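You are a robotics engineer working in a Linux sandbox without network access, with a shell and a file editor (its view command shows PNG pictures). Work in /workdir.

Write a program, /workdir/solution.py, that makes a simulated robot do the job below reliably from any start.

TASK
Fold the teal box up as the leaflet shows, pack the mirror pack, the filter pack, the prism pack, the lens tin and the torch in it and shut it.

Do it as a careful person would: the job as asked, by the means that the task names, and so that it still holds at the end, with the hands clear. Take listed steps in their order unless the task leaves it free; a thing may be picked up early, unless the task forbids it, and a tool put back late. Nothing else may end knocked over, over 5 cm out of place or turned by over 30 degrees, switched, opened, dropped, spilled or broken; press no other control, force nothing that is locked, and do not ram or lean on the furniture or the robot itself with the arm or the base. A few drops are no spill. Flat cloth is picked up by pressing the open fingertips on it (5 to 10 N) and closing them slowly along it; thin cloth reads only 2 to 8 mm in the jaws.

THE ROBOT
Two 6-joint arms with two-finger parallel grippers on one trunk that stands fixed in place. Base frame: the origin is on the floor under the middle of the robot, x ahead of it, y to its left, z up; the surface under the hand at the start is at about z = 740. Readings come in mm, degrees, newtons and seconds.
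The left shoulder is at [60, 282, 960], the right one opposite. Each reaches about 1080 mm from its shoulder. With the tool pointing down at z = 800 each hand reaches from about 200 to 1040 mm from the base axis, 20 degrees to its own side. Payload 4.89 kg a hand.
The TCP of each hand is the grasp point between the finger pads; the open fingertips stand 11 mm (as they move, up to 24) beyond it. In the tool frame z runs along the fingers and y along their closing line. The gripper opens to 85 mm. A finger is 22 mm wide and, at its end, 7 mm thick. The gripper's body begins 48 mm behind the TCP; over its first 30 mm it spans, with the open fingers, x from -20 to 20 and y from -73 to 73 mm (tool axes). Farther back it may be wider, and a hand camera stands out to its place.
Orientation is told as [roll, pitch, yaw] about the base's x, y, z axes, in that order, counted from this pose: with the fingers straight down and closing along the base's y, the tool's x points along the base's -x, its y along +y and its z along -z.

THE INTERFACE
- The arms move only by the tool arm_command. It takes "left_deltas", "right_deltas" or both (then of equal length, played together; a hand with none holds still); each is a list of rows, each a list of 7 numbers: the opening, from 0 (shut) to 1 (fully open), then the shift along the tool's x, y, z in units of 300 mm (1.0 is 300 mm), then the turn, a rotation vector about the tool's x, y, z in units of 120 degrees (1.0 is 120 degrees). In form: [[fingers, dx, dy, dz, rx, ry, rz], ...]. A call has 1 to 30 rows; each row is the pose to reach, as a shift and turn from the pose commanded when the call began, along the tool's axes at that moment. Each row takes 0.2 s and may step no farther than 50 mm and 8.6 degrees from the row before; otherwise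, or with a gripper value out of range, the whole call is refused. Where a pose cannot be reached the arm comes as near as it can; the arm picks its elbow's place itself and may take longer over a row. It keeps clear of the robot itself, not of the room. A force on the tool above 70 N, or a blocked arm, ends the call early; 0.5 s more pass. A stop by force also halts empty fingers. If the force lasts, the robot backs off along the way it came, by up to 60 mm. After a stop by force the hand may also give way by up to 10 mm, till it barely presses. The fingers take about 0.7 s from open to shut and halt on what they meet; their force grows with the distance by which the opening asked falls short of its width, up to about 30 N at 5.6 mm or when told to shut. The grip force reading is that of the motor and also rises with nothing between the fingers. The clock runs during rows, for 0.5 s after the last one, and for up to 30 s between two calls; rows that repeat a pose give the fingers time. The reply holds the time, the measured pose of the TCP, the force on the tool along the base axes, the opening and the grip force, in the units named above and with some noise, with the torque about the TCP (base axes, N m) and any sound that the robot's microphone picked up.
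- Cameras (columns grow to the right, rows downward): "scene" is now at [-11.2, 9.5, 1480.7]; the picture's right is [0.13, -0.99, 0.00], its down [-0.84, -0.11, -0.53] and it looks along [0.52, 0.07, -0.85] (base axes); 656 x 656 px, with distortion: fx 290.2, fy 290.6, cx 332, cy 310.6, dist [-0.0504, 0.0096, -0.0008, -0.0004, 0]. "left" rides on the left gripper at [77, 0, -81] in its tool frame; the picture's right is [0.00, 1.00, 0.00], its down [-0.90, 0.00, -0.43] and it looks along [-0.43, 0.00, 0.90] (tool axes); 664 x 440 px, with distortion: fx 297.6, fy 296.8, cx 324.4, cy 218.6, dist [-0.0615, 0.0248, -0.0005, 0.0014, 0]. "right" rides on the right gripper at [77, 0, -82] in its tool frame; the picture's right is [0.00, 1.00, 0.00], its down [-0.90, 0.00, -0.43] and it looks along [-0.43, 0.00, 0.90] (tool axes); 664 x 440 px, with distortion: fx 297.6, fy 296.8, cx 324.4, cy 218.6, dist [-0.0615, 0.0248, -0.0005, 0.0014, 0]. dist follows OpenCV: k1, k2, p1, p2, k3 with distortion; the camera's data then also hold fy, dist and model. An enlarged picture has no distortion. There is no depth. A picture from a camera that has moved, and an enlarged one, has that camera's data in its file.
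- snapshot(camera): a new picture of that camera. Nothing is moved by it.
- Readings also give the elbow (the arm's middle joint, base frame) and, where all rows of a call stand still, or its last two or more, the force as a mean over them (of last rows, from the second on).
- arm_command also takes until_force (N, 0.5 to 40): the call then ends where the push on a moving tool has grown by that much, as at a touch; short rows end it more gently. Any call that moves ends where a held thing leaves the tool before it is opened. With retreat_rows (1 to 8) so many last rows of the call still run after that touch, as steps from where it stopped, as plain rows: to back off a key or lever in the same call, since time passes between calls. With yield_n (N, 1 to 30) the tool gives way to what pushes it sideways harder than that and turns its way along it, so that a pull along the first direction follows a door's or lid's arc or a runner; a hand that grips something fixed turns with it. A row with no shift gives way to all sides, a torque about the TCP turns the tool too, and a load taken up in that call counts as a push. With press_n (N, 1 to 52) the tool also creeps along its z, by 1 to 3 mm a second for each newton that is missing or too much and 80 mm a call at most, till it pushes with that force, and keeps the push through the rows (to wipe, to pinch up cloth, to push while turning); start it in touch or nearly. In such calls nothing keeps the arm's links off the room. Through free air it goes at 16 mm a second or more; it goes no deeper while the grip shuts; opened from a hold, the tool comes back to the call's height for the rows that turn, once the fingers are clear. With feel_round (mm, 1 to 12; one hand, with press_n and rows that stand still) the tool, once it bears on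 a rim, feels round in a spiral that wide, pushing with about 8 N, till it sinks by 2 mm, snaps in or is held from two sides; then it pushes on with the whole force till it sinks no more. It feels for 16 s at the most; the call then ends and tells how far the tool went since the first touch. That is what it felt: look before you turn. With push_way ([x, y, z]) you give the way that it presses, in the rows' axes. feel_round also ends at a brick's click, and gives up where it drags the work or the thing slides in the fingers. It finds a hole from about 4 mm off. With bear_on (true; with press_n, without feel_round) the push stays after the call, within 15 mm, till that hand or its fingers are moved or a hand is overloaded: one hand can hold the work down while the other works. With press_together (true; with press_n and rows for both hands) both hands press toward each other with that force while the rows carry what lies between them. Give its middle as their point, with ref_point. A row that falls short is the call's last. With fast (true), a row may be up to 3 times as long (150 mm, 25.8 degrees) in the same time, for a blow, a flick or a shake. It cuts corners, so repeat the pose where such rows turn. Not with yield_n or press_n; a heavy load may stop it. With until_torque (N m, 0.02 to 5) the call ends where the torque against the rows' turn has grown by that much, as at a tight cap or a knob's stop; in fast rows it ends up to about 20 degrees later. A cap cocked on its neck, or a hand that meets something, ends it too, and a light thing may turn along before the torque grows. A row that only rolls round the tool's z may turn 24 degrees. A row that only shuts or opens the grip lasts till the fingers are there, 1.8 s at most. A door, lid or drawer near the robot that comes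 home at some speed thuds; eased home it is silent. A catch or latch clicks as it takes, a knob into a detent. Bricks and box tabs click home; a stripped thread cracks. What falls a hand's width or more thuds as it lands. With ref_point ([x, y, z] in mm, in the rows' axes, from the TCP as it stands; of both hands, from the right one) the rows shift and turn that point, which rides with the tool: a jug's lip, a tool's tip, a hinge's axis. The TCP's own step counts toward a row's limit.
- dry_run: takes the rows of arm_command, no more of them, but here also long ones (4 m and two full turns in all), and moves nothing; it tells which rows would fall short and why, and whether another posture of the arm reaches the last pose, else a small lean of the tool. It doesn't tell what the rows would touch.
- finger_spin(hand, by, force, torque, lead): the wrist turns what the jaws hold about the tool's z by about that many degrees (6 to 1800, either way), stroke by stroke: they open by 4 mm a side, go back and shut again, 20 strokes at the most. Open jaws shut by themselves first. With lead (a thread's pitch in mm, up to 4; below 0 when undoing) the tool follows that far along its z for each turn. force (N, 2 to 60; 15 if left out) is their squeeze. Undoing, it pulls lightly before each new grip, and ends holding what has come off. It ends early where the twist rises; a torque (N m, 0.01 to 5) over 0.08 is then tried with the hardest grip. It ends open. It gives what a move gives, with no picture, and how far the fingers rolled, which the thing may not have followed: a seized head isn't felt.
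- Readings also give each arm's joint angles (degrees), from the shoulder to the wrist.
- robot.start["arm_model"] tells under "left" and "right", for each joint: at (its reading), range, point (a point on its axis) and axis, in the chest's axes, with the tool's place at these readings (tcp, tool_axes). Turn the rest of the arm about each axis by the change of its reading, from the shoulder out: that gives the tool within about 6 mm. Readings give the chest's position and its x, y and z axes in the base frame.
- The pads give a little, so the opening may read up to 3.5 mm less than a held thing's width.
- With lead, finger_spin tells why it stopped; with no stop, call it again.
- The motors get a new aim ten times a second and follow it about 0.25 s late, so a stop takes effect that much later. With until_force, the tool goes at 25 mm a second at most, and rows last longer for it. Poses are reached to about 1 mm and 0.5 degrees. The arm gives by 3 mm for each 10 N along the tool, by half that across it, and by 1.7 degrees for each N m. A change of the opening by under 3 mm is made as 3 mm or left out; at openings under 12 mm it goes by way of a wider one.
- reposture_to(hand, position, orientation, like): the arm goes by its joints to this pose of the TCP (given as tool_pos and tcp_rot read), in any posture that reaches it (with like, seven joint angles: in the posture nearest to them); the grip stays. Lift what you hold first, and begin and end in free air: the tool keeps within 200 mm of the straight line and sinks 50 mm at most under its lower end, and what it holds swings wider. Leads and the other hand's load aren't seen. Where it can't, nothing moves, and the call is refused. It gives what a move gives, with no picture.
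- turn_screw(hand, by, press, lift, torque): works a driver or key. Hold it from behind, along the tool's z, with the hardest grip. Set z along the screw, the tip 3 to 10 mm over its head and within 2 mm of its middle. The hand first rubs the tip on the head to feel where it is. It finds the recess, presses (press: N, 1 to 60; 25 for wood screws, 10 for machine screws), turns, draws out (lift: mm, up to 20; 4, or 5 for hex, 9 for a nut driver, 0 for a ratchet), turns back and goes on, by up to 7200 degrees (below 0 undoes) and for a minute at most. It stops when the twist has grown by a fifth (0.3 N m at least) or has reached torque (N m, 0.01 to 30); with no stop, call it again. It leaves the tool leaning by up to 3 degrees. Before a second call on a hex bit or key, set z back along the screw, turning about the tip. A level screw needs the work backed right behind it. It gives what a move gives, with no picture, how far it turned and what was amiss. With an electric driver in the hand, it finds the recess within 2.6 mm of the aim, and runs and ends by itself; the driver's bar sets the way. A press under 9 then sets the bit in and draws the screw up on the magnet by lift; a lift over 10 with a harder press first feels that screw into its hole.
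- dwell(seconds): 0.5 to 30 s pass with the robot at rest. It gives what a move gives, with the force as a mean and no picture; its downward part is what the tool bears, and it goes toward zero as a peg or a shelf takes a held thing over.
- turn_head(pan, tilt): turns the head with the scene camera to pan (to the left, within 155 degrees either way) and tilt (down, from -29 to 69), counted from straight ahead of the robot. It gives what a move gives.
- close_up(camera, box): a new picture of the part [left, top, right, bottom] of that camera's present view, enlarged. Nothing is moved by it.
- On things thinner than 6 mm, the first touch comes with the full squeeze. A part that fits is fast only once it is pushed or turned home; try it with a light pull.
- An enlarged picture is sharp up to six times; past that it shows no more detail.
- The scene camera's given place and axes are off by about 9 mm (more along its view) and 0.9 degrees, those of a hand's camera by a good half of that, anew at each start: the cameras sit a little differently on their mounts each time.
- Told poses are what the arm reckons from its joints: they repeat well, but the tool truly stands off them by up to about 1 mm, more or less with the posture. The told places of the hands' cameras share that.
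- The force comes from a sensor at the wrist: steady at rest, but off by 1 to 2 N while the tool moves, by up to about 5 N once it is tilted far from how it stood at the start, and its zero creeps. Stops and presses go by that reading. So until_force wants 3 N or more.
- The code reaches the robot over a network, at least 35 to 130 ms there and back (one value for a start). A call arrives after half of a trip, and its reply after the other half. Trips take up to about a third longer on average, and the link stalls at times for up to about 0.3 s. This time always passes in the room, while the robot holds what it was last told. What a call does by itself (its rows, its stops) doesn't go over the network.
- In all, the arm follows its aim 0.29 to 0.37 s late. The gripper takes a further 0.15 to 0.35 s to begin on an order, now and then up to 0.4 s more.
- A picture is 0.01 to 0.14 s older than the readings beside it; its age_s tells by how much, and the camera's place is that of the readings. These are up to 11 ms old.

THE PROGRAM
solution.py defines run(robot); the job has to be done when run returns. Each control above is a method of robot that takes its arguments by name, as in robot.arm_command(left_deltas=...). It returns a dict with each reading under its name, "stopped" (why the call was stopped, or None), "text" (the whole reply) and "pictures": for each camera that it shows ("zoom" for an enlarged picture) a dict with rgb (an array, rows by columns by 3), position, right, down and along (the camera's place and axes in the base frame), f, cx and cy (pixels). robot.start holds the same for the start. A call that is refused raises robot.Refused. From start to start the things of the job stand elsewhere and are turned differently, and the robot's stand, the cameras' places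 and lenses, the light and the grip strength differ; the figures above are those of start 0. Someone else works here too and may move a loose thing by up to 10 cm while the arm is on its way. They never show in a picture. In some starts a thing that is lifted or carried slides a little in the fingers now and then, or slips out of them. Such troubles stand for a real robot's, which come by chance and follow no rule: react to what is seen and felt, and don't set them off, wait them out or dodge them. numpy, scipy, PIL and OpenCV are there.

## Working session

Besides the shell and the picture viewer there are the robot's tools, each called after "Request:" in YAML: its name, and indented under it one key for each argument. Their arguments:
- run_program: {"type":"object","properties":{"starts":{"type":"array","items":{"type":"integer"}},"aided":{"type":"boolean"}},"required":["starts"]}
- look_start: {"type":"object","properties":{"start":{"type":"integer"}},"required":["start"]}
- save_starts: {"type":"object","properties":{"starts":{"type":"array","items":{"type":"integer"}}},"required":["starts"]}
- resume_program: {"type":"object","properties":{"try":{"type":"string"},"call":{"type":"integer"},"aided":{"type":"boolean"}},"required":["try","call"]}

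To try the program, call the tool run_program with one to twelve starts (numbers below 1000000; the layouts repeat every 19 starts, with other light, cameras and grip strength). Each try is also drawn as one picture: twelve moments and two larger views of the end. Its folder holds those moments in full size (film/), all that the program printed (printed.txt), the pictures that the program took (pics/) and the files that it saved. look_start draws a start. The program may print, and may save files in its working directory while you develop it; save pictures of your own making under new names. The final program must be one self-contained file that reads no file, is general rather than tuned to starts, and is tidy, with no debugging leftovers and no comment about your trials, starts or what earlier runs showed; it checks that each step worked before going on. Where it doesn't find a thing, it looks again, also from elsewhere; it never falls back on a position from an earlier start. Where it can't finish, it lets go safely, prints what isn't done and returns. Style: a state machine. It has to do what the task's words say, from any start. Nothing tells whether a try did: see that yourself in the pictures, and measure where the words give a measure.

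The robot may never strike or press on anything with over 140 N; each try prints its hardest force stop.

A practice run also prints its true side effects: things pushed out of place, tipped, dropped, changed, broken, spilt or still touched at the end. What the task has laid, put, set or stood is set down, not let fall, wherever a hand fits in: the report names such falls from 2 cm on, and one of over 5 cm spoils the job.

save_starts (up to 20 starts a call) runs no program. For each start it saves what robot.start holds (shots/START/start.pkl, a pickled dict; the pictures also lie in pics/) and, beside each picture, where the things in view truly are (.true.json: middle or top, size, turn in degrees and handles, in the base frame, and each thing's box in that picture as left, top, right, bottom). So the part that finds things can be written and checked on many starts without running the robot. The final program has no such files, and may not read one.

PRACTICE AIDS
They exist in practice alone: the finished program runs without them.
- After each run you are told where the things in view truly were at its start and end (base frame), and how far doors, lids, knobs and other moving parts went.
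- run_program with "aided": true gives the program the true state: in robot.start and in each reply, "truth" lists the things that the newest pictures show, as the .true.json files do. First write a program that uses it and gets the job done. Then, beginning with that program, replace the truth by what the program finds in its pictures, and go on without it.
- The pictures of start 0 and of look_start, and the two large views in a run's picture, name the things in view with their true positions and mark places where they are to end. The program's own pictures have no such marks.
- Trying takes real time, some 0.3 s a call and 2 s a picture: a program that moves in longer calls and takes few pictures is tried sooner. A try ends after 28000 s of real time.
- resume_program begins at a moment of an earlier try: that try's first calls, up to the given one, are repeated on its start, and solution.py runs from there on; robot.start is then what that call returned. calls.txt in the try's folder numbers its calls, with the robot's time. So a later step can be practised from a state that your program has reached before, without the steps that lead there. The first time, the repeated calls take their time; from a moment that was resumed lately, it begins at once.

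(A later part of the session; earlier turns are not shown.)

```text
truly, at the end (base frame, mm): teal box middle [440.0, 295.0, 741.0], turned -91.0 degrees; teal box inside top [442.0, 295.0, 743.0], turned -91.0 degrees; cream goods tray middle [391.0, -123.0, 746.0], turned -94.0 degrees; teal box left lid wing middle [445.0, 377.0, 771.0], turned to 87.7 degrees (shut 90.0, open 0.0); teal box left side middle [442.0, 381.0, 766.0], turned to 89.6 degrees (shut 90.0, open 0.0); orange t-shirt middle [645.0, 705.0, 746.0], its own corners (two of the hem, then the upper outer ends) [[811.0, 829.0, 742.0], [479.0, 829.0, 742.0], [576.0, 726.0, 745.0], [714.0, 721.0, 745.0]], the middle of its top edge [645.0, 805.0, 746.0], 49% lying open; teal box lid middle [446.0, 295.0, 790.0], turned to 90.6 degrees (shut 90.0, open 0.0); teal box right side middle [438.0, 208.0, 766.0], turned to 89.6 degrees (shut 90.0, open 0.0); teal box right lid wing middle [441.0, 212.0, 771.0], turned to 87.7 degrees (shut 90.0, open 0.0); teal box wall top middle [352.0, 297.0, 789.0], turned to 93.6 degrees (shut 90.0, open 0.0); teal box lid flap middle [359.0, 297.0, 770.0], turned to 89.3 degrees (shut 90.0, open 0.0); teal box back wall middle [532.0, 293.0, 766.0], turned to 89.2 degrees (shut 90.0, open 0.0); teal box inner wall middle [356.0, 297.0, 765.0], turned to 85.6 degrees (shut 90.0, open 0.0); teal box front wall middle [349.0, 297.0, 766.0], turned to 89.4 degrees (shut 90.0, open 0.0); blue cloth middle [611.0, -359.0, 766.0], its own corners [[733.0, -355.0, 745.0], [625.0, -395.0, 745.0], [490.0, -385.0, 764.0], [623.0, -365.0, 792.0]], 20% lying open; grey tray middle [635.0, -385.0, 752.0], turned 180.0 degrees
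truly, parts that move: teal box lid turns from 90 (shut) to 0 (open) degrees: 0 at the start, -0.2 to 90.6 on the way, 90.6 at the end; teal box back wall turns from 90 (shut) to 0 (open) degrees: -0 at the start, -0.1 to 90.3 on the way, 89.2 at the end; teal box right lid wing turns from 90 (shut) to 0 (open) degrees: 0 at the start, 0 to 125.9 on the way, 87.7 at the end; teal box right back ear turns from 90 (shut) to 0 (open) degrees: 0 at the start, -27 to 145.5 on the way, 89.5 at the end; teal box left lid wing turns from 90 (shut) to 0 (open) degrees: 0 at the start, 0 to 128.6 on the way, 87.7 at the end; teal box left back ear turns from 90 (shut) to 0 (open) degrees: 0 at the start, -27.9 to 143.6 on the way, 89.5 at the end; teal box lid flap turns from 90 (shut) to 0 (open) degrees: 0 at the start, 0 to 124.3 on the way, 89.3 at the end; teal box right side turns from 90 (shut) to 0 (open) degrees: 0 at the start, 0 to 145.8 on the way, 89.6 at the end
pack_good: the fingers don't get round the mirror pack
The box is packed and shut.

start 206: the program ran to its end; ended at 1230 s after 542 calls; force stops 0; side effects: none; picture: runs/064_start206/film.png
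truly, at the start (base frame, mm): teal box middle [508.0, 238.0, 741.0], turned 24.0 degrees; mirror pack middle [302.0, -56.0, 753.0], turned -9.0 degrees; teal box inside top [507.0, 239.0, 743.0], turned 24.0 degrees; filter pack middle [391.0, -70.0, 752.0], turned -9.0 degrees; prism pack middle [289.0, -140.0, 755.0], turned -9.0 degrees; lens tin middle [378.0, -154.0, 753.0], turned -9.0 degrees; torch middle [320.0, -231.0, 753.0], turned -9.0 degrees; blue cloth middle [611.0, -359.0, 766.0], its own corners [[733.0, -355.0, 745.0], [625.0, -395.0, 745.0], [490.0, -385.0, 764.0], [623.0, -365.0, 792.0]], 20% lying open; grey tray middle [635.0, -385.0, 752.0], turned 180.0 degrees; teal box front wall middle [555.0, 132.0, 741.0], turned to -0.0 degrees (shut 90.0, open 0.0); teal box wall top middle [567.0, 107.0, 741.0], turned to -0.0 degrees (shut 90.0, open 0.0); teal box inner wall middle [578.0, 83.0, 741.0], turned to 0.0 degrees (shut 90.0, open 0.0); teal box left front ear middle [455.0, 85.0, 741.0], turned to -0.0 degrees (shut 90.0, open 0.0); kit box leaflet middle [885.0, -165.0, 873.0], turned -90.0 degrees; teal box right front ear middle [657.0, 176.0, 741.0], turned to -0.0 degrees (shut 90.0, open 0.0); teal box left side middle [407.0, 192.0, 741.0], turned to 0.0 degrees (shut 90.0, open 0.0)
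truly, at the end (base frame, mm): teal box middle [443.0, 293.0, 741.0], turned -90.0 degrees; teal box inside top [445.0, 293.0, 743.0], turned -90.0 degrees; cream goods tray middle [333.0, -147.0, 746.0], turned -9.0 degrees; teal box left lid wing middle [446.0, 376.0, 770.0], turned to 87.7 degrees (shut 90.0, open 0.0); teal box left side middle [442.0, 380.0, 766.0], turned to 89.6 degrees (shut 90.0, open 0.0); orange t-shirt middle [645.0, 705.0, 746.0], its own corners (two of the hem, then the upper outer ends) [[811.0, 829.0, 742.0], [479.0, 829.0, 742.0], [576.0, 726.0, 745.0], [714.0, 721.0, 745.0]], the middle of its top edge [645.0, 805.0, 746.0], 49% lying open; teal box lid middle [450.0, 294.0, 789.0], turned to 92.4 degrees (shut 90.0, open 0.0); teal box right side middle [444.0, 207.0, 766.0], turned to 89.5 degrees (shut 90.0, open 0.0); teal box right lid wing middle [447.0, 211.0, 770.0], turned to 87.7 degrees (shut 90.0, open 0.0); teal box wall top middle [354.0, 293.0, 789.0], turned to 92.7 degrees (shut 90.0, open 0.0); teal box lid flap middle [362.0, 293.0, 769.0], turned to 87.3 degrees (shut 90.0, open 0.0); teal box back wall middle [535.0, 294.0, 766.0], turned to 87.8 degrees (shut 90.0, open 0.0); teal box inner wall middle [358.0, 293.0, 766.0], turned to 86.4 degrees (shut 90.0, open 0.0); teal box front wall middle [351.0, 293.0, 766.0], turned to 89.4 degrees (shut 90.0, open 0.0); blue cloth middle [611.0, -359.0, 766.0], its own corners [[733.0, -355.0, 745.0], [625.0, -395.0, 745.0], [490.0, -385.0, 764.0], [623.0, -365.0, 792.0]], 20% lying open; grey tray middle [635.0, -385.0, 752.0], turned 180.0 degrees
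truly, parts that move: teal box front wall turns from 90 (shut) to 0 (open) degrees: -0 at the start, -0 to 91.1 on the way, 89.4 at the end; teal box wall top turns from 90 (shut) to 0 (open) degrees: -0 at the start, -0 to 97.5 on the way, 92.7 at the end; teal box inner wall turns from 90 (shut) to 0 (open) degrees: 0 at the start, 0 to 109.5 on the way, 86.4 at the end; teal box left front ear turns from 90 (shut) to 0 (open) degrees: -0 at the start, -27.9 to 135.5 on the way, 89.6 at the end; teal box right front ear turns from 90 (shut) to 0 (open) degrees: -0 at the start, -27.6 to 138.3 on the way, 89.6 at the end; teal box left side turns from 90 (shut) to 0 (open) degrees: 0 at the start, 0 to 146.5 on the way, 89.6 at the end; teal box right side turns from 90 (shut) to 0 (open) degrees: 0 at the start, 0 to 146 on the way, 89.5 at the end; teal box back wall turns from 90 (shut) to 0 (open) degrees: -0 at the start, -0.4 to 89.9 on the way, 87.8 at the end
The box is packed and shut.

start 207: the program ran to its end; ended at 1187 s after 546 calls; force stops 0; side effects: none; picture: runs/064_start207/film.png
truly, at the start (base frame, mm): teal box middle [526.0, 225.0, 741.0], turned -70.0 degrees; mirror pack middle [334.0, -20.0, 753.0], turned 0.0 degrees; teal box inside top [527.0, 225.0, 743.0], turned -70.0 degrees; filter pack middle [424.0, -20.0, 752.0], turned 0.0 degrees; prism pack middle [334.0, -105.0, 755.0], turned 0.0 degrees; lens tin middle [424.0, -105.0, 753.0], turned 0.0 degrees; torch middle [379.0, -190.0, 753.0], turned 0.0 degrees; teal box back wall middle [635.0, 264.0, 741.0], turned to -0.0 degrees (shut 90.0, open 0.0); teal box lid middle [738.0, 302.0, 741.0], turned to 0.0 degrees (shut 90.0, open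 0.0); teal box left lid wing middle [707.0, 398.0, 741.0], turned to 0.0 degrees (shut 90.0, open 0.0); teal box left back ear middle [596.0, 368.0, 741.0], turned to 0.0 degrees (shut 90.0, open 0.0); teal box right lid wing middle [776.0, 209.0, 741.0], turned to 0.0 degrees (shut 90.0, open 0.0); teal box right back ear middle [672.0, 160.0, 741.0], turned to 0.0 degrees (shut 90.0, open 0.0); teal box lid flap middle [838.0, 338.0, 741.0], turned to 0.0 degrees (shut 90.0, open 0.0); teal box left side middle [488.0, 329.0, 741.0], turned to 0.0 degrees (shut 90.0, open 0.0); teal box right side middle [563.0, 121.0, 741.0], turned to 0.0 degrees (shut 90.0, open 0.0)
truly, at the end (base frame, mm): teal box middle [434.0, 295.0, 741.0], turned -89.0 degrees; teal box inside top [436.0, 295.0, 743.0], turned -89.0 degrees; cream goods tray middle [379.0, -105.0, 746.0], turned 0.0 degrees; teal box left lid wing middle [436.0, 377.0, 771.0], turned to 87.7 degrees (shut 90.0, open 0.0); teal box left side middle [433.0, 381.0, 766.0], turned to 89.3 degrees (shut 90.0, open 0.0); orange t-shirt middle [645.0, 705.0, 746.0], its own corners (two of the hem, then the upper outer ends) [[811.0, 829.0, 742.0], [479.0, 829.0, 742.0], [576.0, 726.0, 745.0], [714.0, 721.0, 745.0]], the middle of its top edge [645.0, 805.0, 746.0], 49% lying open; teal box lid middle [440.0, 295.0, 789.0], turned to 91.6 degrees (shut 90.0, open 0.0); teal box right side middle [435.0, 208.0, 766.0], turned to 89.2 degrees (shut 90.0, open 0.0); teal box right lid wing middle [438.0, 212.0, 771.0], turned to 87.7 degrees (shut 90.0, open 0.0); teal box wall top middle [345.0, 293.0, 790.0], turned to 89.2 degrees (shut 90.0, open 0.0); teal box back wall middle [526.0, 296.0, 766.0], turned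 to 88.6 degrees (shut 90.0, open 0.0); teal box lid flap middle [353.0, 293.0, 769.0], turned to 88.3 degrees (shut 90.0, open 0.0); teal box inner wall middle [349.0, 293.0, 766.0], turned to 89.9 degrees (shut 90.0, open 0.0); teal box front wall middle [342.0, 293.0, 766.0], turned to 89.4 degrees (shut 90.0, open 0.0); blue cloth middle [611.0, -359.0, 766.0], its own corners [[733.0, -355.0, 745.0], [625.0, -395.0, 745.0], [490.0, -385.0, 764.0], [623.0, -365.0, 792.0]], 20% lying open; grey tray middle [635.0, -385.0, 752.0], turned 180.0 degrees
truly, parts that move: teal box back wall turns from 90 (shut) to 0 (open) degrees: -0 at the start, -0.1 to 90.4 on the way, 88.6 at the end; teal box lid turns from 90 (shut) to 0 (open) degrees: 0 at the start, -0.2 to 91.6 on the way, 91.6 at the end; teal box left lid wing turns from 90 (shut) to 0 (open) degrees: 0 at the start, 0 to 127.9 on the way, 87.7 at the end; teal box left back ear turns from 90 (shut) to 0 (open) degrees: 0 at the start, -27.9 to 142.5 on the way, 89.5 at the end; teal box right lid wing turns from 90 (shut) to 0 (open) degrees: 0 at the start, 0 to 127.1 on the way, 87.7 at the end; teal box right back ear turns from 90 (shut) to 0 (open) degrees: 0 at the start, -25 to 142.5 on the way, 89.5 at the end; teal box lid flap turns from 90 (shut) to 0 (open) degrees: 0 at the start, 0 to 124.6 on the way, 88.3 at the end; teal box left side turns from 90 (shut) to 0 (open) degrees: 0 at the start, 0 to 146.7 on the way, 89.3 at the end
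The box is packed and shut.

start 208: the program ran to its end; ended at 1216 s after 544 calls; force stops 0; side effects: none; picture: runs/064_start208/film.png
truly, at the start (base frame, mm): teal box middle [517.0, 192.0, 741.0], turned 34.0 degrees; mirror pack middle [340.0, -156.0, 753.0], turned 75.0 degrees; teal box inside top [516.0, 193.0, 743.0], turned 34.0 degrees; filter pack middle [364.0, -69.0, 752.0], turned 75.0 degrees; prism pack middle [422.0, -178.0, 755.0], turned 75.0 degrees; lens tin middle [446.0, -92.0, 753.0], turned 75.0 degrees; torch middle [516.0, -157.0, 753.0], turned 75.0 degrees; teal box right side middle [608.0, 254.0, 741.0], turned to 0.0 degrees (shut 90.0, open 0.0); teal box right back ear middle [543.0, 349.0, 741.0], turned to 0.0 degrees (shut 90.0, open 0.0); teal box right front ear middle [674.0, 157.0, 741.0], turned to -0.0 degrees (shut 90.0, open 0.0); teal box back wall middle [451.0, 287.0, 741.0], turned to -0.0 degrees (shut 90.0, open 0.0); blue cloth middle [661.0, -409.0, 766.0], its own corners [[783.0, -405.0, 745.0], [675.0, -445.0, 745.0], [540.0, -435.0, 764.0], [673.0, -415.0, 792.0]], 20% lying open; teal box front wall middle [582.0, 96.0, 741.0], turned to -0.0 degrees (shut 90.0, open 0.0); teal box wall top middle [597.0, 73.0, 741.0], turned to -0.0 degrees (shut 90.0, open 0.0); teal box left side middle [425.0, 129.0, 741.0], turned to 0.0 degrees (shut 90.0, open 0.0); teal box inner wall middle [613.0, 51.0, 741.0], turned to 0.0 degrees (shut 90.0, open 0.0)
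truly, at the end (base frame, mm): teal box middle [437.0, 292.0, 741.0], turned -90.0 degrees; teal box inside top [439.0, 292.0, 743.0], turned -90.0 degrees; cream goods tray middle [434.0, -135.0, 746.0], turned 75.0 degrees; teal box left lid wing middle [439.0, 374.0, 771.0], turned to 87.7 degrees (shut 90.0, open 0.0); teal box left side middle [437.0, 378.0, 766.0], turned to 89.5 degrees (shut 90.0, open 0.0); teal box lid middle [443.0, 292.0, 789.0], turned to 90.9 degrees (shut 90.0, open 0.0); teal box right side middle [438.0, 205.0, 766.0], turned to 89.3 degrees (shut 90.0, open 0.0); teal box right lid wing middle [440.0, 209.0, 771.0], turned to 87.7 degrees (shut 90.0, open 0.0); orange t-shirt middle [695.0, 655.0, 746.0], its own corners (two of the hem, then the upper outer ends) [[861.0, 779.0, 742.0], [528.0, 778.0, 742.0], [627.0, 676.0, 745.0], [764.0, 671.0, 745.0]], the middle of its top edge [695.0, 755.0, 746.0], 49% lying open; teal box wall top middle [349.0, 291.0, 789.0], turned to 90.9 degrees (shut 90.0, open 0.0); teal box back wall middle [529.0, 292.0, 766.0], turned to 89.2 degrees (shut 90.0, open 0.0); teal box lid flap middle [356.0, 291.0, 770.0], turned to 89.1 degrees (shut 90.0, open 0.0); teal box inner wall middle [353.0, 291.0, 766.0], turned to 88.3 degrees (shut 90.0, open 0.0); teal box front wall middle [345.0, 291.0, 766.0], turned to 89.4 degrees (shut 90.0, open 0.0)
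truly, parts that move: teal box right side turns from 90 (shut) to 0 (open) degrees: 0 at the start, 0 to 146.5 on the way, 89.3 at the end; teal box right back ear turns from 90 (shut) to 0 (open) degrees: 0 at the start, -27.9 to 146 on the way, 89.5 at the end; teal box right front ear turns from 90 (shut) to 0 (open) degrees: -0 at the start, -27.9 to 138.9 on the way, 89.6 at the end; teal box back wall turns from 90 (shut) to 0 (open) degrees: -0 at the start, -0.4 to 90.5 on the way, 89.2 at the end; teal box front wall turns from 90 (shut) to 0 (open) degrees: -0 at the start, -0 to 90.6 on the way, 89.4 at the end; teal box wall top turns from 90 (shut) to 0 (open) degrees: -0 at the start, -0 to 97.9 on the way, 90.9 at the end; teal box left side turns from 90 (shut) to 0 (open) degrees: 0 at the start, 0 to 149.6 on the way, 89.5 at the end; teal box inner wall turns from 90 (shut) to 0 (open) degrees: 0 at the start, 0 to 108.9 on the way, 88.3 at the end
The box is packed and shut.

start 209: the program ran to its end; ended at 1206 s after 527 calls; force stops 0; side effects: none; picture: runs/064_start209/film.png
truly, at the start (base frame, mm): teal box middle [476.0, 216.0, 741.0], turned -80.0 degrees; mirror pack middle [486.0, -93.0, 753.0], turned -90.0 degrees; teal box inside top [478.0, 216.0, 743.0], turned -80.0 degrees; filter pack middle [486.0, -183.0, 752.0], turned -90.0 degrees; prism pack middle [401.0, -93.0, 755.0], turned -90.0 degrees; lens tin middle [401.0, -183.0, 753.0], turned -90.0 degrees; torch middle [316.0, -137.0, 753.0], turned -90.0 degrees; blue cloth middle [611.0, -359.0, 766.0], its own corners [[733.0, -355.0, 745.0], [625.0, -395.0, 745.0], [490.0, -385.0, 764.0], [623.0, -365.0, 792.0]], 20% lying open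; kit box leaflet middle [895.0, -155.0, 873.0], turned -90.0 degrees; grey tray middle [635.0, -385.0, 752.0], turned 180.0 degrees; teal box back wall middle [590.0, 235.0, 741.0], turned to -0.0 degrees (shut 90.0, open 0.0); teal box right side middle [494.0, 107.0, 741.0], turned to 0.0 degrees (shut 90.0, open 0.0); teal box right back ear middle [608.0, 126.0, 741.0], turned to 0.0 degrees (shut 90.0, open 0.0); teal box left side middle [458.0, 325.0, 741.0], turned to 0.0 degrees (shut 90.0, open 0.0); teal box left back ear middle [571.0, 344.0, 741.0], turned to 0.0 degrees (shut 90.0, open 0.0); teal box front wall middle [362.0, 197.0, 741.0], turned to -0.0 degrees (shut 90.0, open 0.0)
truly, at the end (base frame, mm): teal box middle [435.0, 290.0, 741.0], turned -90.0 degrees; teal box inside top [437.0, 290.0, 743.0], turned -90.0 degrees; cream goods tray middle [401.0, -138.0, 746.0], turned -90.0 degrees; teal box left lid wing middle [437.0, 372.0, 770.0], turned to 87.7 degrees (shut 90.0, open 0.0); teal box left side middle [435.0, 376.0, 766.0], turned to 89.3 degrees (shut 90.0, open 0.0); orange t-shirt middle [645.0, 705.0, 746.0], its own corners (two of the hem, then the upper outer ends) [[811.0, 829.0, 742.0], [479.0, 829.0, 742.0], [576.0, 726.0, 745.0], [714.0, 721.0, 745.0]], the middle of its top edge [645.0, 805.0, 746.0], 49% lying open; teal box right side middle [436.0, 203.0, 766.0], turned to 89.2 degrees (shut 90.0, open 0.0); teal box right lid wing middle [438.0, 207.0, 770.0], turned to 87.7 degrees (shut 90.0, open 0.0); teal box lid middle [441.0, 290.0, 789.0], turned to 91.2 degrees (shut 90.0, open 0.0); teal box wall top middle [347.0, 289.0, 790.0], turned to 89.7 degrees (shut 90.0, open 0.0); teal box back wall middle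 [527.0, 290.0, 766.0], turned to 89.1 degrees (shut 90.0, open 0.0); teal box lid flap middle [354.0, 289.0, 769.0], turned to 88.8 degrees (shut 90.0, open 0.0); teal box inner wall middle [351.0, 289.0, 766.0], turned to 89.5 degrees (shut 90.0, open 0.0); teal box front wall middle [343.0, 289.0, 766.0], turned to 89.4 degrees (shut 90.0, open 0.0); blue cloth middle [611.0, -359.0, 766.0], its own corners [[733.0, -355.0, 745.0], [625.0, -395.0, 745.0], [490.0, -385.0, 764.0], [623.0, -365.0, 792.0]], 20% lying open; grey tray middle [635.0, -385.0, 752.0], turned 180.0 degrees
truly, parts that move: teal box back wall turns from 90 (shut) to 0 (open) degrees: -0 at the start, -0.1 to 90.5 on the way, 89.1 at the end; teal box right side turns from 90 (shut) to 0 (open) degrees: 0 at the start, 0 to 146.1 on the way, 89.2 at the end; teal box right back ear turns from 90 (shut) to 0 (open) degrees: 0 at the start, -27.8 to 144.8 on the way, 89.5 at the end; teal box left side turns from 90 (shut) to 0 (open) degrees: 0 at the start, 0 to 146.6 on the way, 89.3 at the end; teal box left back ear turns from 90 (shut) to 0 (open) degrees: 0 at the start, -27.9 to 146.3 on the way, 89.5 at the end; teal box front wall turns from 90 (shut) to 0 (open) degrees: -0 at the start, -0 to 91 on the way, 89.4 at the end; teal box right front ear turns from 90 (shut) to 0 (open) degrees: -0 at the start, -27.8 to 137.7 on the way, 89.6 at the end; teal box lid turns from 90 (shut) to 0 (open) degrees: 0 at the start, -0.2 to 91.2 on the way, 91.2 at the end
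The box is packed and shut.

start 210: the program ran to its end; ended at 1296 s after 549 calls; force stops 0; side effects: none; picture: runs/064_start210/film.png
truly, at the start (base frame, mm): teal box middle [392.0, 234.0, 741.0], turned -74.0 degrees; mirror pack middle [473.0, -91.0, 753.0], turned -82.0 degrees; teal box inside top [393.0, 234.0, 743.0], turned -74.0 degrees; filter pack middle [486.0, -180.0, 752.0], turned -82.0 degrees; prism pack middle [389.0, -104.0, 755.0], turned -82.0 degrees; lens tin middle [402.0, -193.0, 753.0], turned -82.0 degrees; torch middle [311.0, -160.0, 753.0], turned -82.0 degrees; blue cloth middle [611.0, -358.0, 766.0], its own corners [[733.0, -355.0, 745.0], [625.0, -395.0, 745.0], [490.0, -385.0, 764.0], [623.0, -365.0, 792.0]], 20% lying open; grey tray middle [635.0, -385.0, 752.0], turned -180.0 degrees; teal box right lid wing middle [640.0, 200.0, 741.0], turned to 0.0 degrees (shut 90.0, open 0.0); teal box right back ear middle [533.0, 159.0, 741.0], turned to 0.0 degrees (shut 90.0, open 0.0); teal box lid middle [609.0, 296.0, 741.0], turned to 0.0 degrees (shut 90.0, open 0.0); cream goods tray middle [395.0, -148.0, 746.0], turned -82.0 degrees; teal box lid flap middle [711.0, 325.0, 741.0], turned to 0.0 degrees (shut 90.0, open 0.0); teal box back wall middle [503.0, 266.0, 741.0], turned to -0.0 degrees (shut 90.0, open 0.0); teal box left lid wing middle [585.0, 393.0, 741.0], turned to 0.0 degrees (shut 90.0, open 0.0)
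truly, at the end (base frame, mm): teal box middle [438.0, 296.0, 741.0], turned -88.0 degrees; teal box inside top [440.0, 296.0, 743.0], turned -88.0 degrees; cream goods tray middle [395.0, -148.0, 746.0], turned -82.0 degrees; teal box left lid wing middle [437.0, 378.0, 771.0], turned to 87.7 degrees (shut 90.0, open 0.0); teal box left side middle [435.0, 382.0, 766.0], turned to 89.4 degrees (shut 90.0, open 0.0); orange t-shirt middle [645.0, 705.0, 746.0], its own corners (two of the hem, then the upper outer ends) [[811.0, 829.0, 742.0], [478.0, 829.0, 742.0], [576.0, 726.0, 745.0], [713.0, 722.0, 745.0]], the middle of its top edge [645.0, 805.0, 746.0], 49% lying open; teal box lid middle [443.0, 296.0, 789.0], turned to 90.6 degrees (shut 90.0, open 0.0); teal box right side middle [441.0, 209.0, 766.0], turned to 89.5 degrees (shut 90.0, open 0.0); teal box right lid wing middle [443.0, 213.0, 771.0], turned to 87.7 degrees (shut 90.0, open 0.0); teal box wall top middle [350.0, 292.0, 789.0], turned to 92.0 degrees (shut 90.0, open 0.0); teal box back wall middle [530.0, 299.0, 766.0], turned to 89.6 degrees (shut 90.0, open 0.0); teal box lid flap middle [357.0, 293.0, 769.0], turned to 89.5 degrees (shut 90.0, open 0.0); teal box inner wall middle [353.0, 293.0, 766.0], turned to 87.2 degrees (shut 90.0, open 0.0); teal box front wall middle [346.0, 292.0, 766.0], turned to 89.4 degrees (shut 90.0, open 0.0); blue cloth middle [611.0, -358.0, 766.0], its own corners [[733.0, -355.0, 745.0], [625.0, -395.0, 745.0], [490.0, -385.0, 764.0], [623.0, -365.0, 792.0]], 20% lying open; grey tray middle [635.0, -385.0, 752.0], turned -180.0 degrees
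truly, parts that move: teal box right lid wing turns from 90 (shut) to 0 (open) degrees: 0 at the start, -0.3 to 127.4 on the way, 87.7 at the end; teal box right back ear turns from 90 (shut) to 0 (open) degrees: 0 at the start, -27.9 to 144.5 on the way, 89.6 at the end; teal box lid turns from 90 (shut) to 0 (open) degrees: 0 at the start, -0.3 to 90.6 on the way, 90.6 at the end; teal box lid flap turns from 90 (shut) to 0 (open) degrees: 0 at the start, 0 to 122.6 on the way, 89.5 at the end; teal box back wall turns from 90 (shut) to 0 (open) degrees: -0 at the start, -0.1 to 90.4 on the way, 89.6 at the end; teal box left lid wing turns from 90 (shut) to 0 (open) degrees: 0 at the start, 0 to 127.4 on the way, 87.7 at the end; teal box right side turns from 90 (shut) to 0 (open) degrees: 0 at the start, 0 to 146.5 on the way, 89.5 at the end; teal box right front ear turns from 90 (shut) to 0 (open) degrees: -0 at the start, -27.9 to 134.6 on the way, 89.6 at the end
pack_good: a good has slipped out of the fingers
The box is packed and shut.

start 211: the program ran to its end; ended at 1237 s after 536 calls; force stops 0; side effects: none; picture: runs/064_start211/film.png
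truly, at the start (base frame, mm): teal box middle [456.0, 183.0, 741.0], turned -108.0 degrees; mirror pack middle [342.0, -104.0, 753.0], turned 82.0 degrees; teal box inside top [457.0, 182.0, 743.0], turned -108.0 degrees; filter pack middle [354.0, -14.0, 752.0], turned 82.0 degrees; prism pack middle [426.0, -115.0, 755.0], turned 82.0 degrees; lens tin middle [439.0, -26.0, 753.0], turned 82.0 degrees; torch middle [517.0, -82.0, 753.0], turned 82.0 degrees; blue cloth middle [661.0, -309.0, 766.0], its own corners [[783.0, -305.0, 745.0], [675.0, -345.0, 745.0], [540.0, -335.0, 764.0], [673.0, -315.0, 792.0]], 20% lying open; teal box left back ear middle [599.0, 252.0, 741.0], turned to 0.0 degrees (shut 90.0, open 0.0); teal box back wall middle [566.0, 147.0, 741.0], turned to -0.0 degrees (shut 90.0, open 0.0); grey tray middle [685.0, -335.0, 752.0], turned 180.0 degrees; teal box left lid wing middle [705.0, 207.0, 741.0], turned to 0.0 degrees (shut 90.0, open 0.0); teal box left side middle [490.0, 288.0, 741.0], turned to 0.0 degrees (shut 90.0, open 0.0); teal box lid middle [671.0, 112.0, 741.0], turned to 0.0 degrees (shut 90.0, open 0.0); teal box right back ear middle [531.0, 42.0, 741.0], turned to 0.0 degrees (shut 90.0, open 0.0); teal box right lid wing middle [642.0, 16.0, 741.0], turned to 0.0 degrees (shut 90.0, open 0.0)
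truly, at the end (base frame, mm): teal box middle [434.0, 295.0, 741.0], turned -91.0 degrees; teal box inside top [436.0, 295.0, 743.0], turned -91.0 degrees; cream goods tray middle [432.0, -71.0, 746.0], turned 82.0 degrees; teal box left lid wing middle [438.0, 378.0, 771.0], turned to 87.8 degrees (shut 90.0, open 0.0); teal box left side middle [436.0, 382.0, 766.0], turned to 89.6 degrees (shut 90.0, open 0.0); teal box lid middle [440.0, 295.0, 789.0], turned to 91.6 degrees (shut 90.0, open 0.0); teal box right side middle [433.0, 208.0, 766.0], turned to 89.3 degrees (shut 90.0, open 0.0); teal box right lid wing middle [436.0, 212.0, 771.0], turned to 87.7 degrees (shut 90.0, open 0.0); teal box wall top middle [346.0, 296.0, 789.0], turned to 91.3 degrees (shut 90.0, open 0.0); teal box back wall middle [526.0, 293.0, 766.0], turned to 88.6 degrees (shut 90.0, open 0.0); teal box lid flap middle [353.0, 296.0, 769.0], turned to 88.3 degrees (shut 90.0, open 0.0); teal box inner wall middle [349.0, 296.0, 766.0], turned to 87.9 degrees (shut 90.0, open 0.0); teal box front wall middle [342.0, 297.0, 766.0], turned to 89.4 degrees (shut 90.0, open 0.0); orange t-shirt middle [695.0, 755.0, 746.0], its own corners (two of the hem, then the upper outer ends) [[861.0, 879.0, 742.0], [529.0, 879.0, 742.0], [626.0, 776.0, 745.0], [764.0, 771.0, 745.0]], the middle of its top edge [695.0, 855.0, 746.0], 49% lying open; blue cloth middle [661.0, -309.0, 766.0], its own corners [[783.0, -305.0, 745.0], [675.0, -345.0, 745.0], [540.0, -335.0, 764.0], [673.0, -315.0, 792.0]], 20% lying open; grey tray middle [685.0, -335.0, 752.0], turned 180.0 degrees
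truly, parts that move: teal box left back ear turns from 90 (shut) to 0 (open) degrees: 0 at the start, -27.9 to 142.9 on the way, 89.5 at the end; teal box back wall turns from 90 (shut) to 0 (open) degrees: -0 at the start, -0.2 to 90.3 on the way, 88.6 at the end; teal box left lid wing turns from 90 (shut) to 0 (open) degrees: 0 at the start, 0 to 128.2 on the way, 87.8 at the end; teal box left side turns from 90 (shut) to 0 (open) degrees: 0 at the start, 0 to 146.6 on the way, 89.6 at the end; teal box lid turns from 90 (shut) to 0 (open) degrees: 0 at the start, -0.1 to 91.6 on the way, 91.6 at the end; teal box right back ear turns from 90 (shut) to 0 (open) degrees: 0 at the start, -23.9 to 146.3 on the way, 89.5 at the end; teal box right lid wing turns from 90 (shut) to 0 (open) degrees: 0 at the start, 0 to 126.3 on the way, 87.7 at the end; teal box right side turns from 90 (shut) to 0 (open) degrees: 0 at the start, 0 to 144.7 on the way, 89.3 at the end
The box is packed and shut.
```

View /workdir/runs/064_start210/film.png

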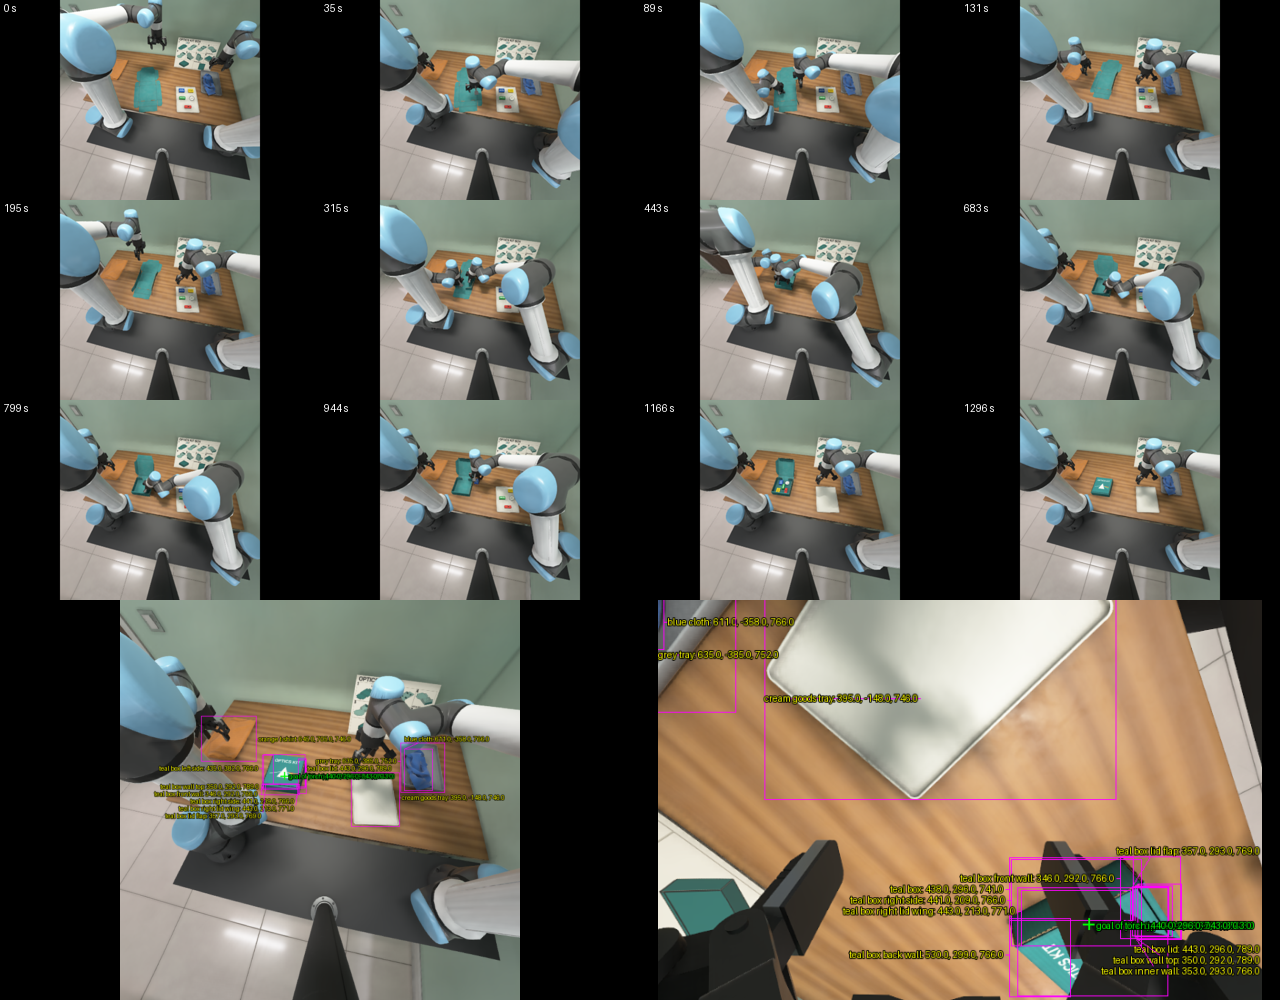

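```bash
cd /workdir && for d in runs/064_start*; do echo "== $d"; cat $d/printed.txt | head -20; done; ls runs/064_start210 runs/064_start210/film | head -40; ls runs/064_start210/pics | tail -40 | tr '\n' ' '
```

```text
== runs/064_start200
pack_good: the filter pack is not in the fingers
The box is packed and shut.
== runs/064_start201
pack_good: the fingers don't get round the mirror pack
The box is packed and shut.
== runs/064_start202
The box is packed and shut.
== runs/064_start203
The box is packed and shut.
== runs/064_start204
The box is packed and shut.
== runs/064_start205
pack_good: the fingers don't get round the mirror pack
The box is packed and shut.
== runs/064_start206
The box is packed and shut.
== runs/064_start207
The box is packed and shut.
== runs/064_start208
The box is packed and shut.
== runs/064_start209
The box is packed and shut.
== runs/064_start210
pack_good: a good has slipped out of the fingers
The box is packed and shut.
== runs/064_start211
The box is packed and shut.
runs/064_start210:
calls.txt
film
film.png
pics
printed.txt
solution.py

runs/064_start210/film:
00_0s.png
01_35s.png
02_89s.png
03_131s.png
04_195s.png
05_315s.png
06_443s.png
07_683s.png
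08_799s.png
09_944s.png
10_1166s.png
11_1296s.png
493_left.json 493_left.png 495_left.json 495_left.png 499_right.json 499_right.png 501_right.json 501_right.png 506_right.json 506_right.png 507_right.json 507_right.png 519_left.json 519_left.png 521_left.json 521_left.png 525_right.json 525_right.png 527_right.json 527_right.png 532_right.json 532_right.png 533_right.json 533_right.png 545_left.json 545_left.png 547_left.json 547_left.png 568_left.json 568_left.png 570_left.json 570_left.png 591_left.json 591_left.png 593_left.json 593_left.png 603_left.json 603_left.png 605_left.json 605_left.png 
```

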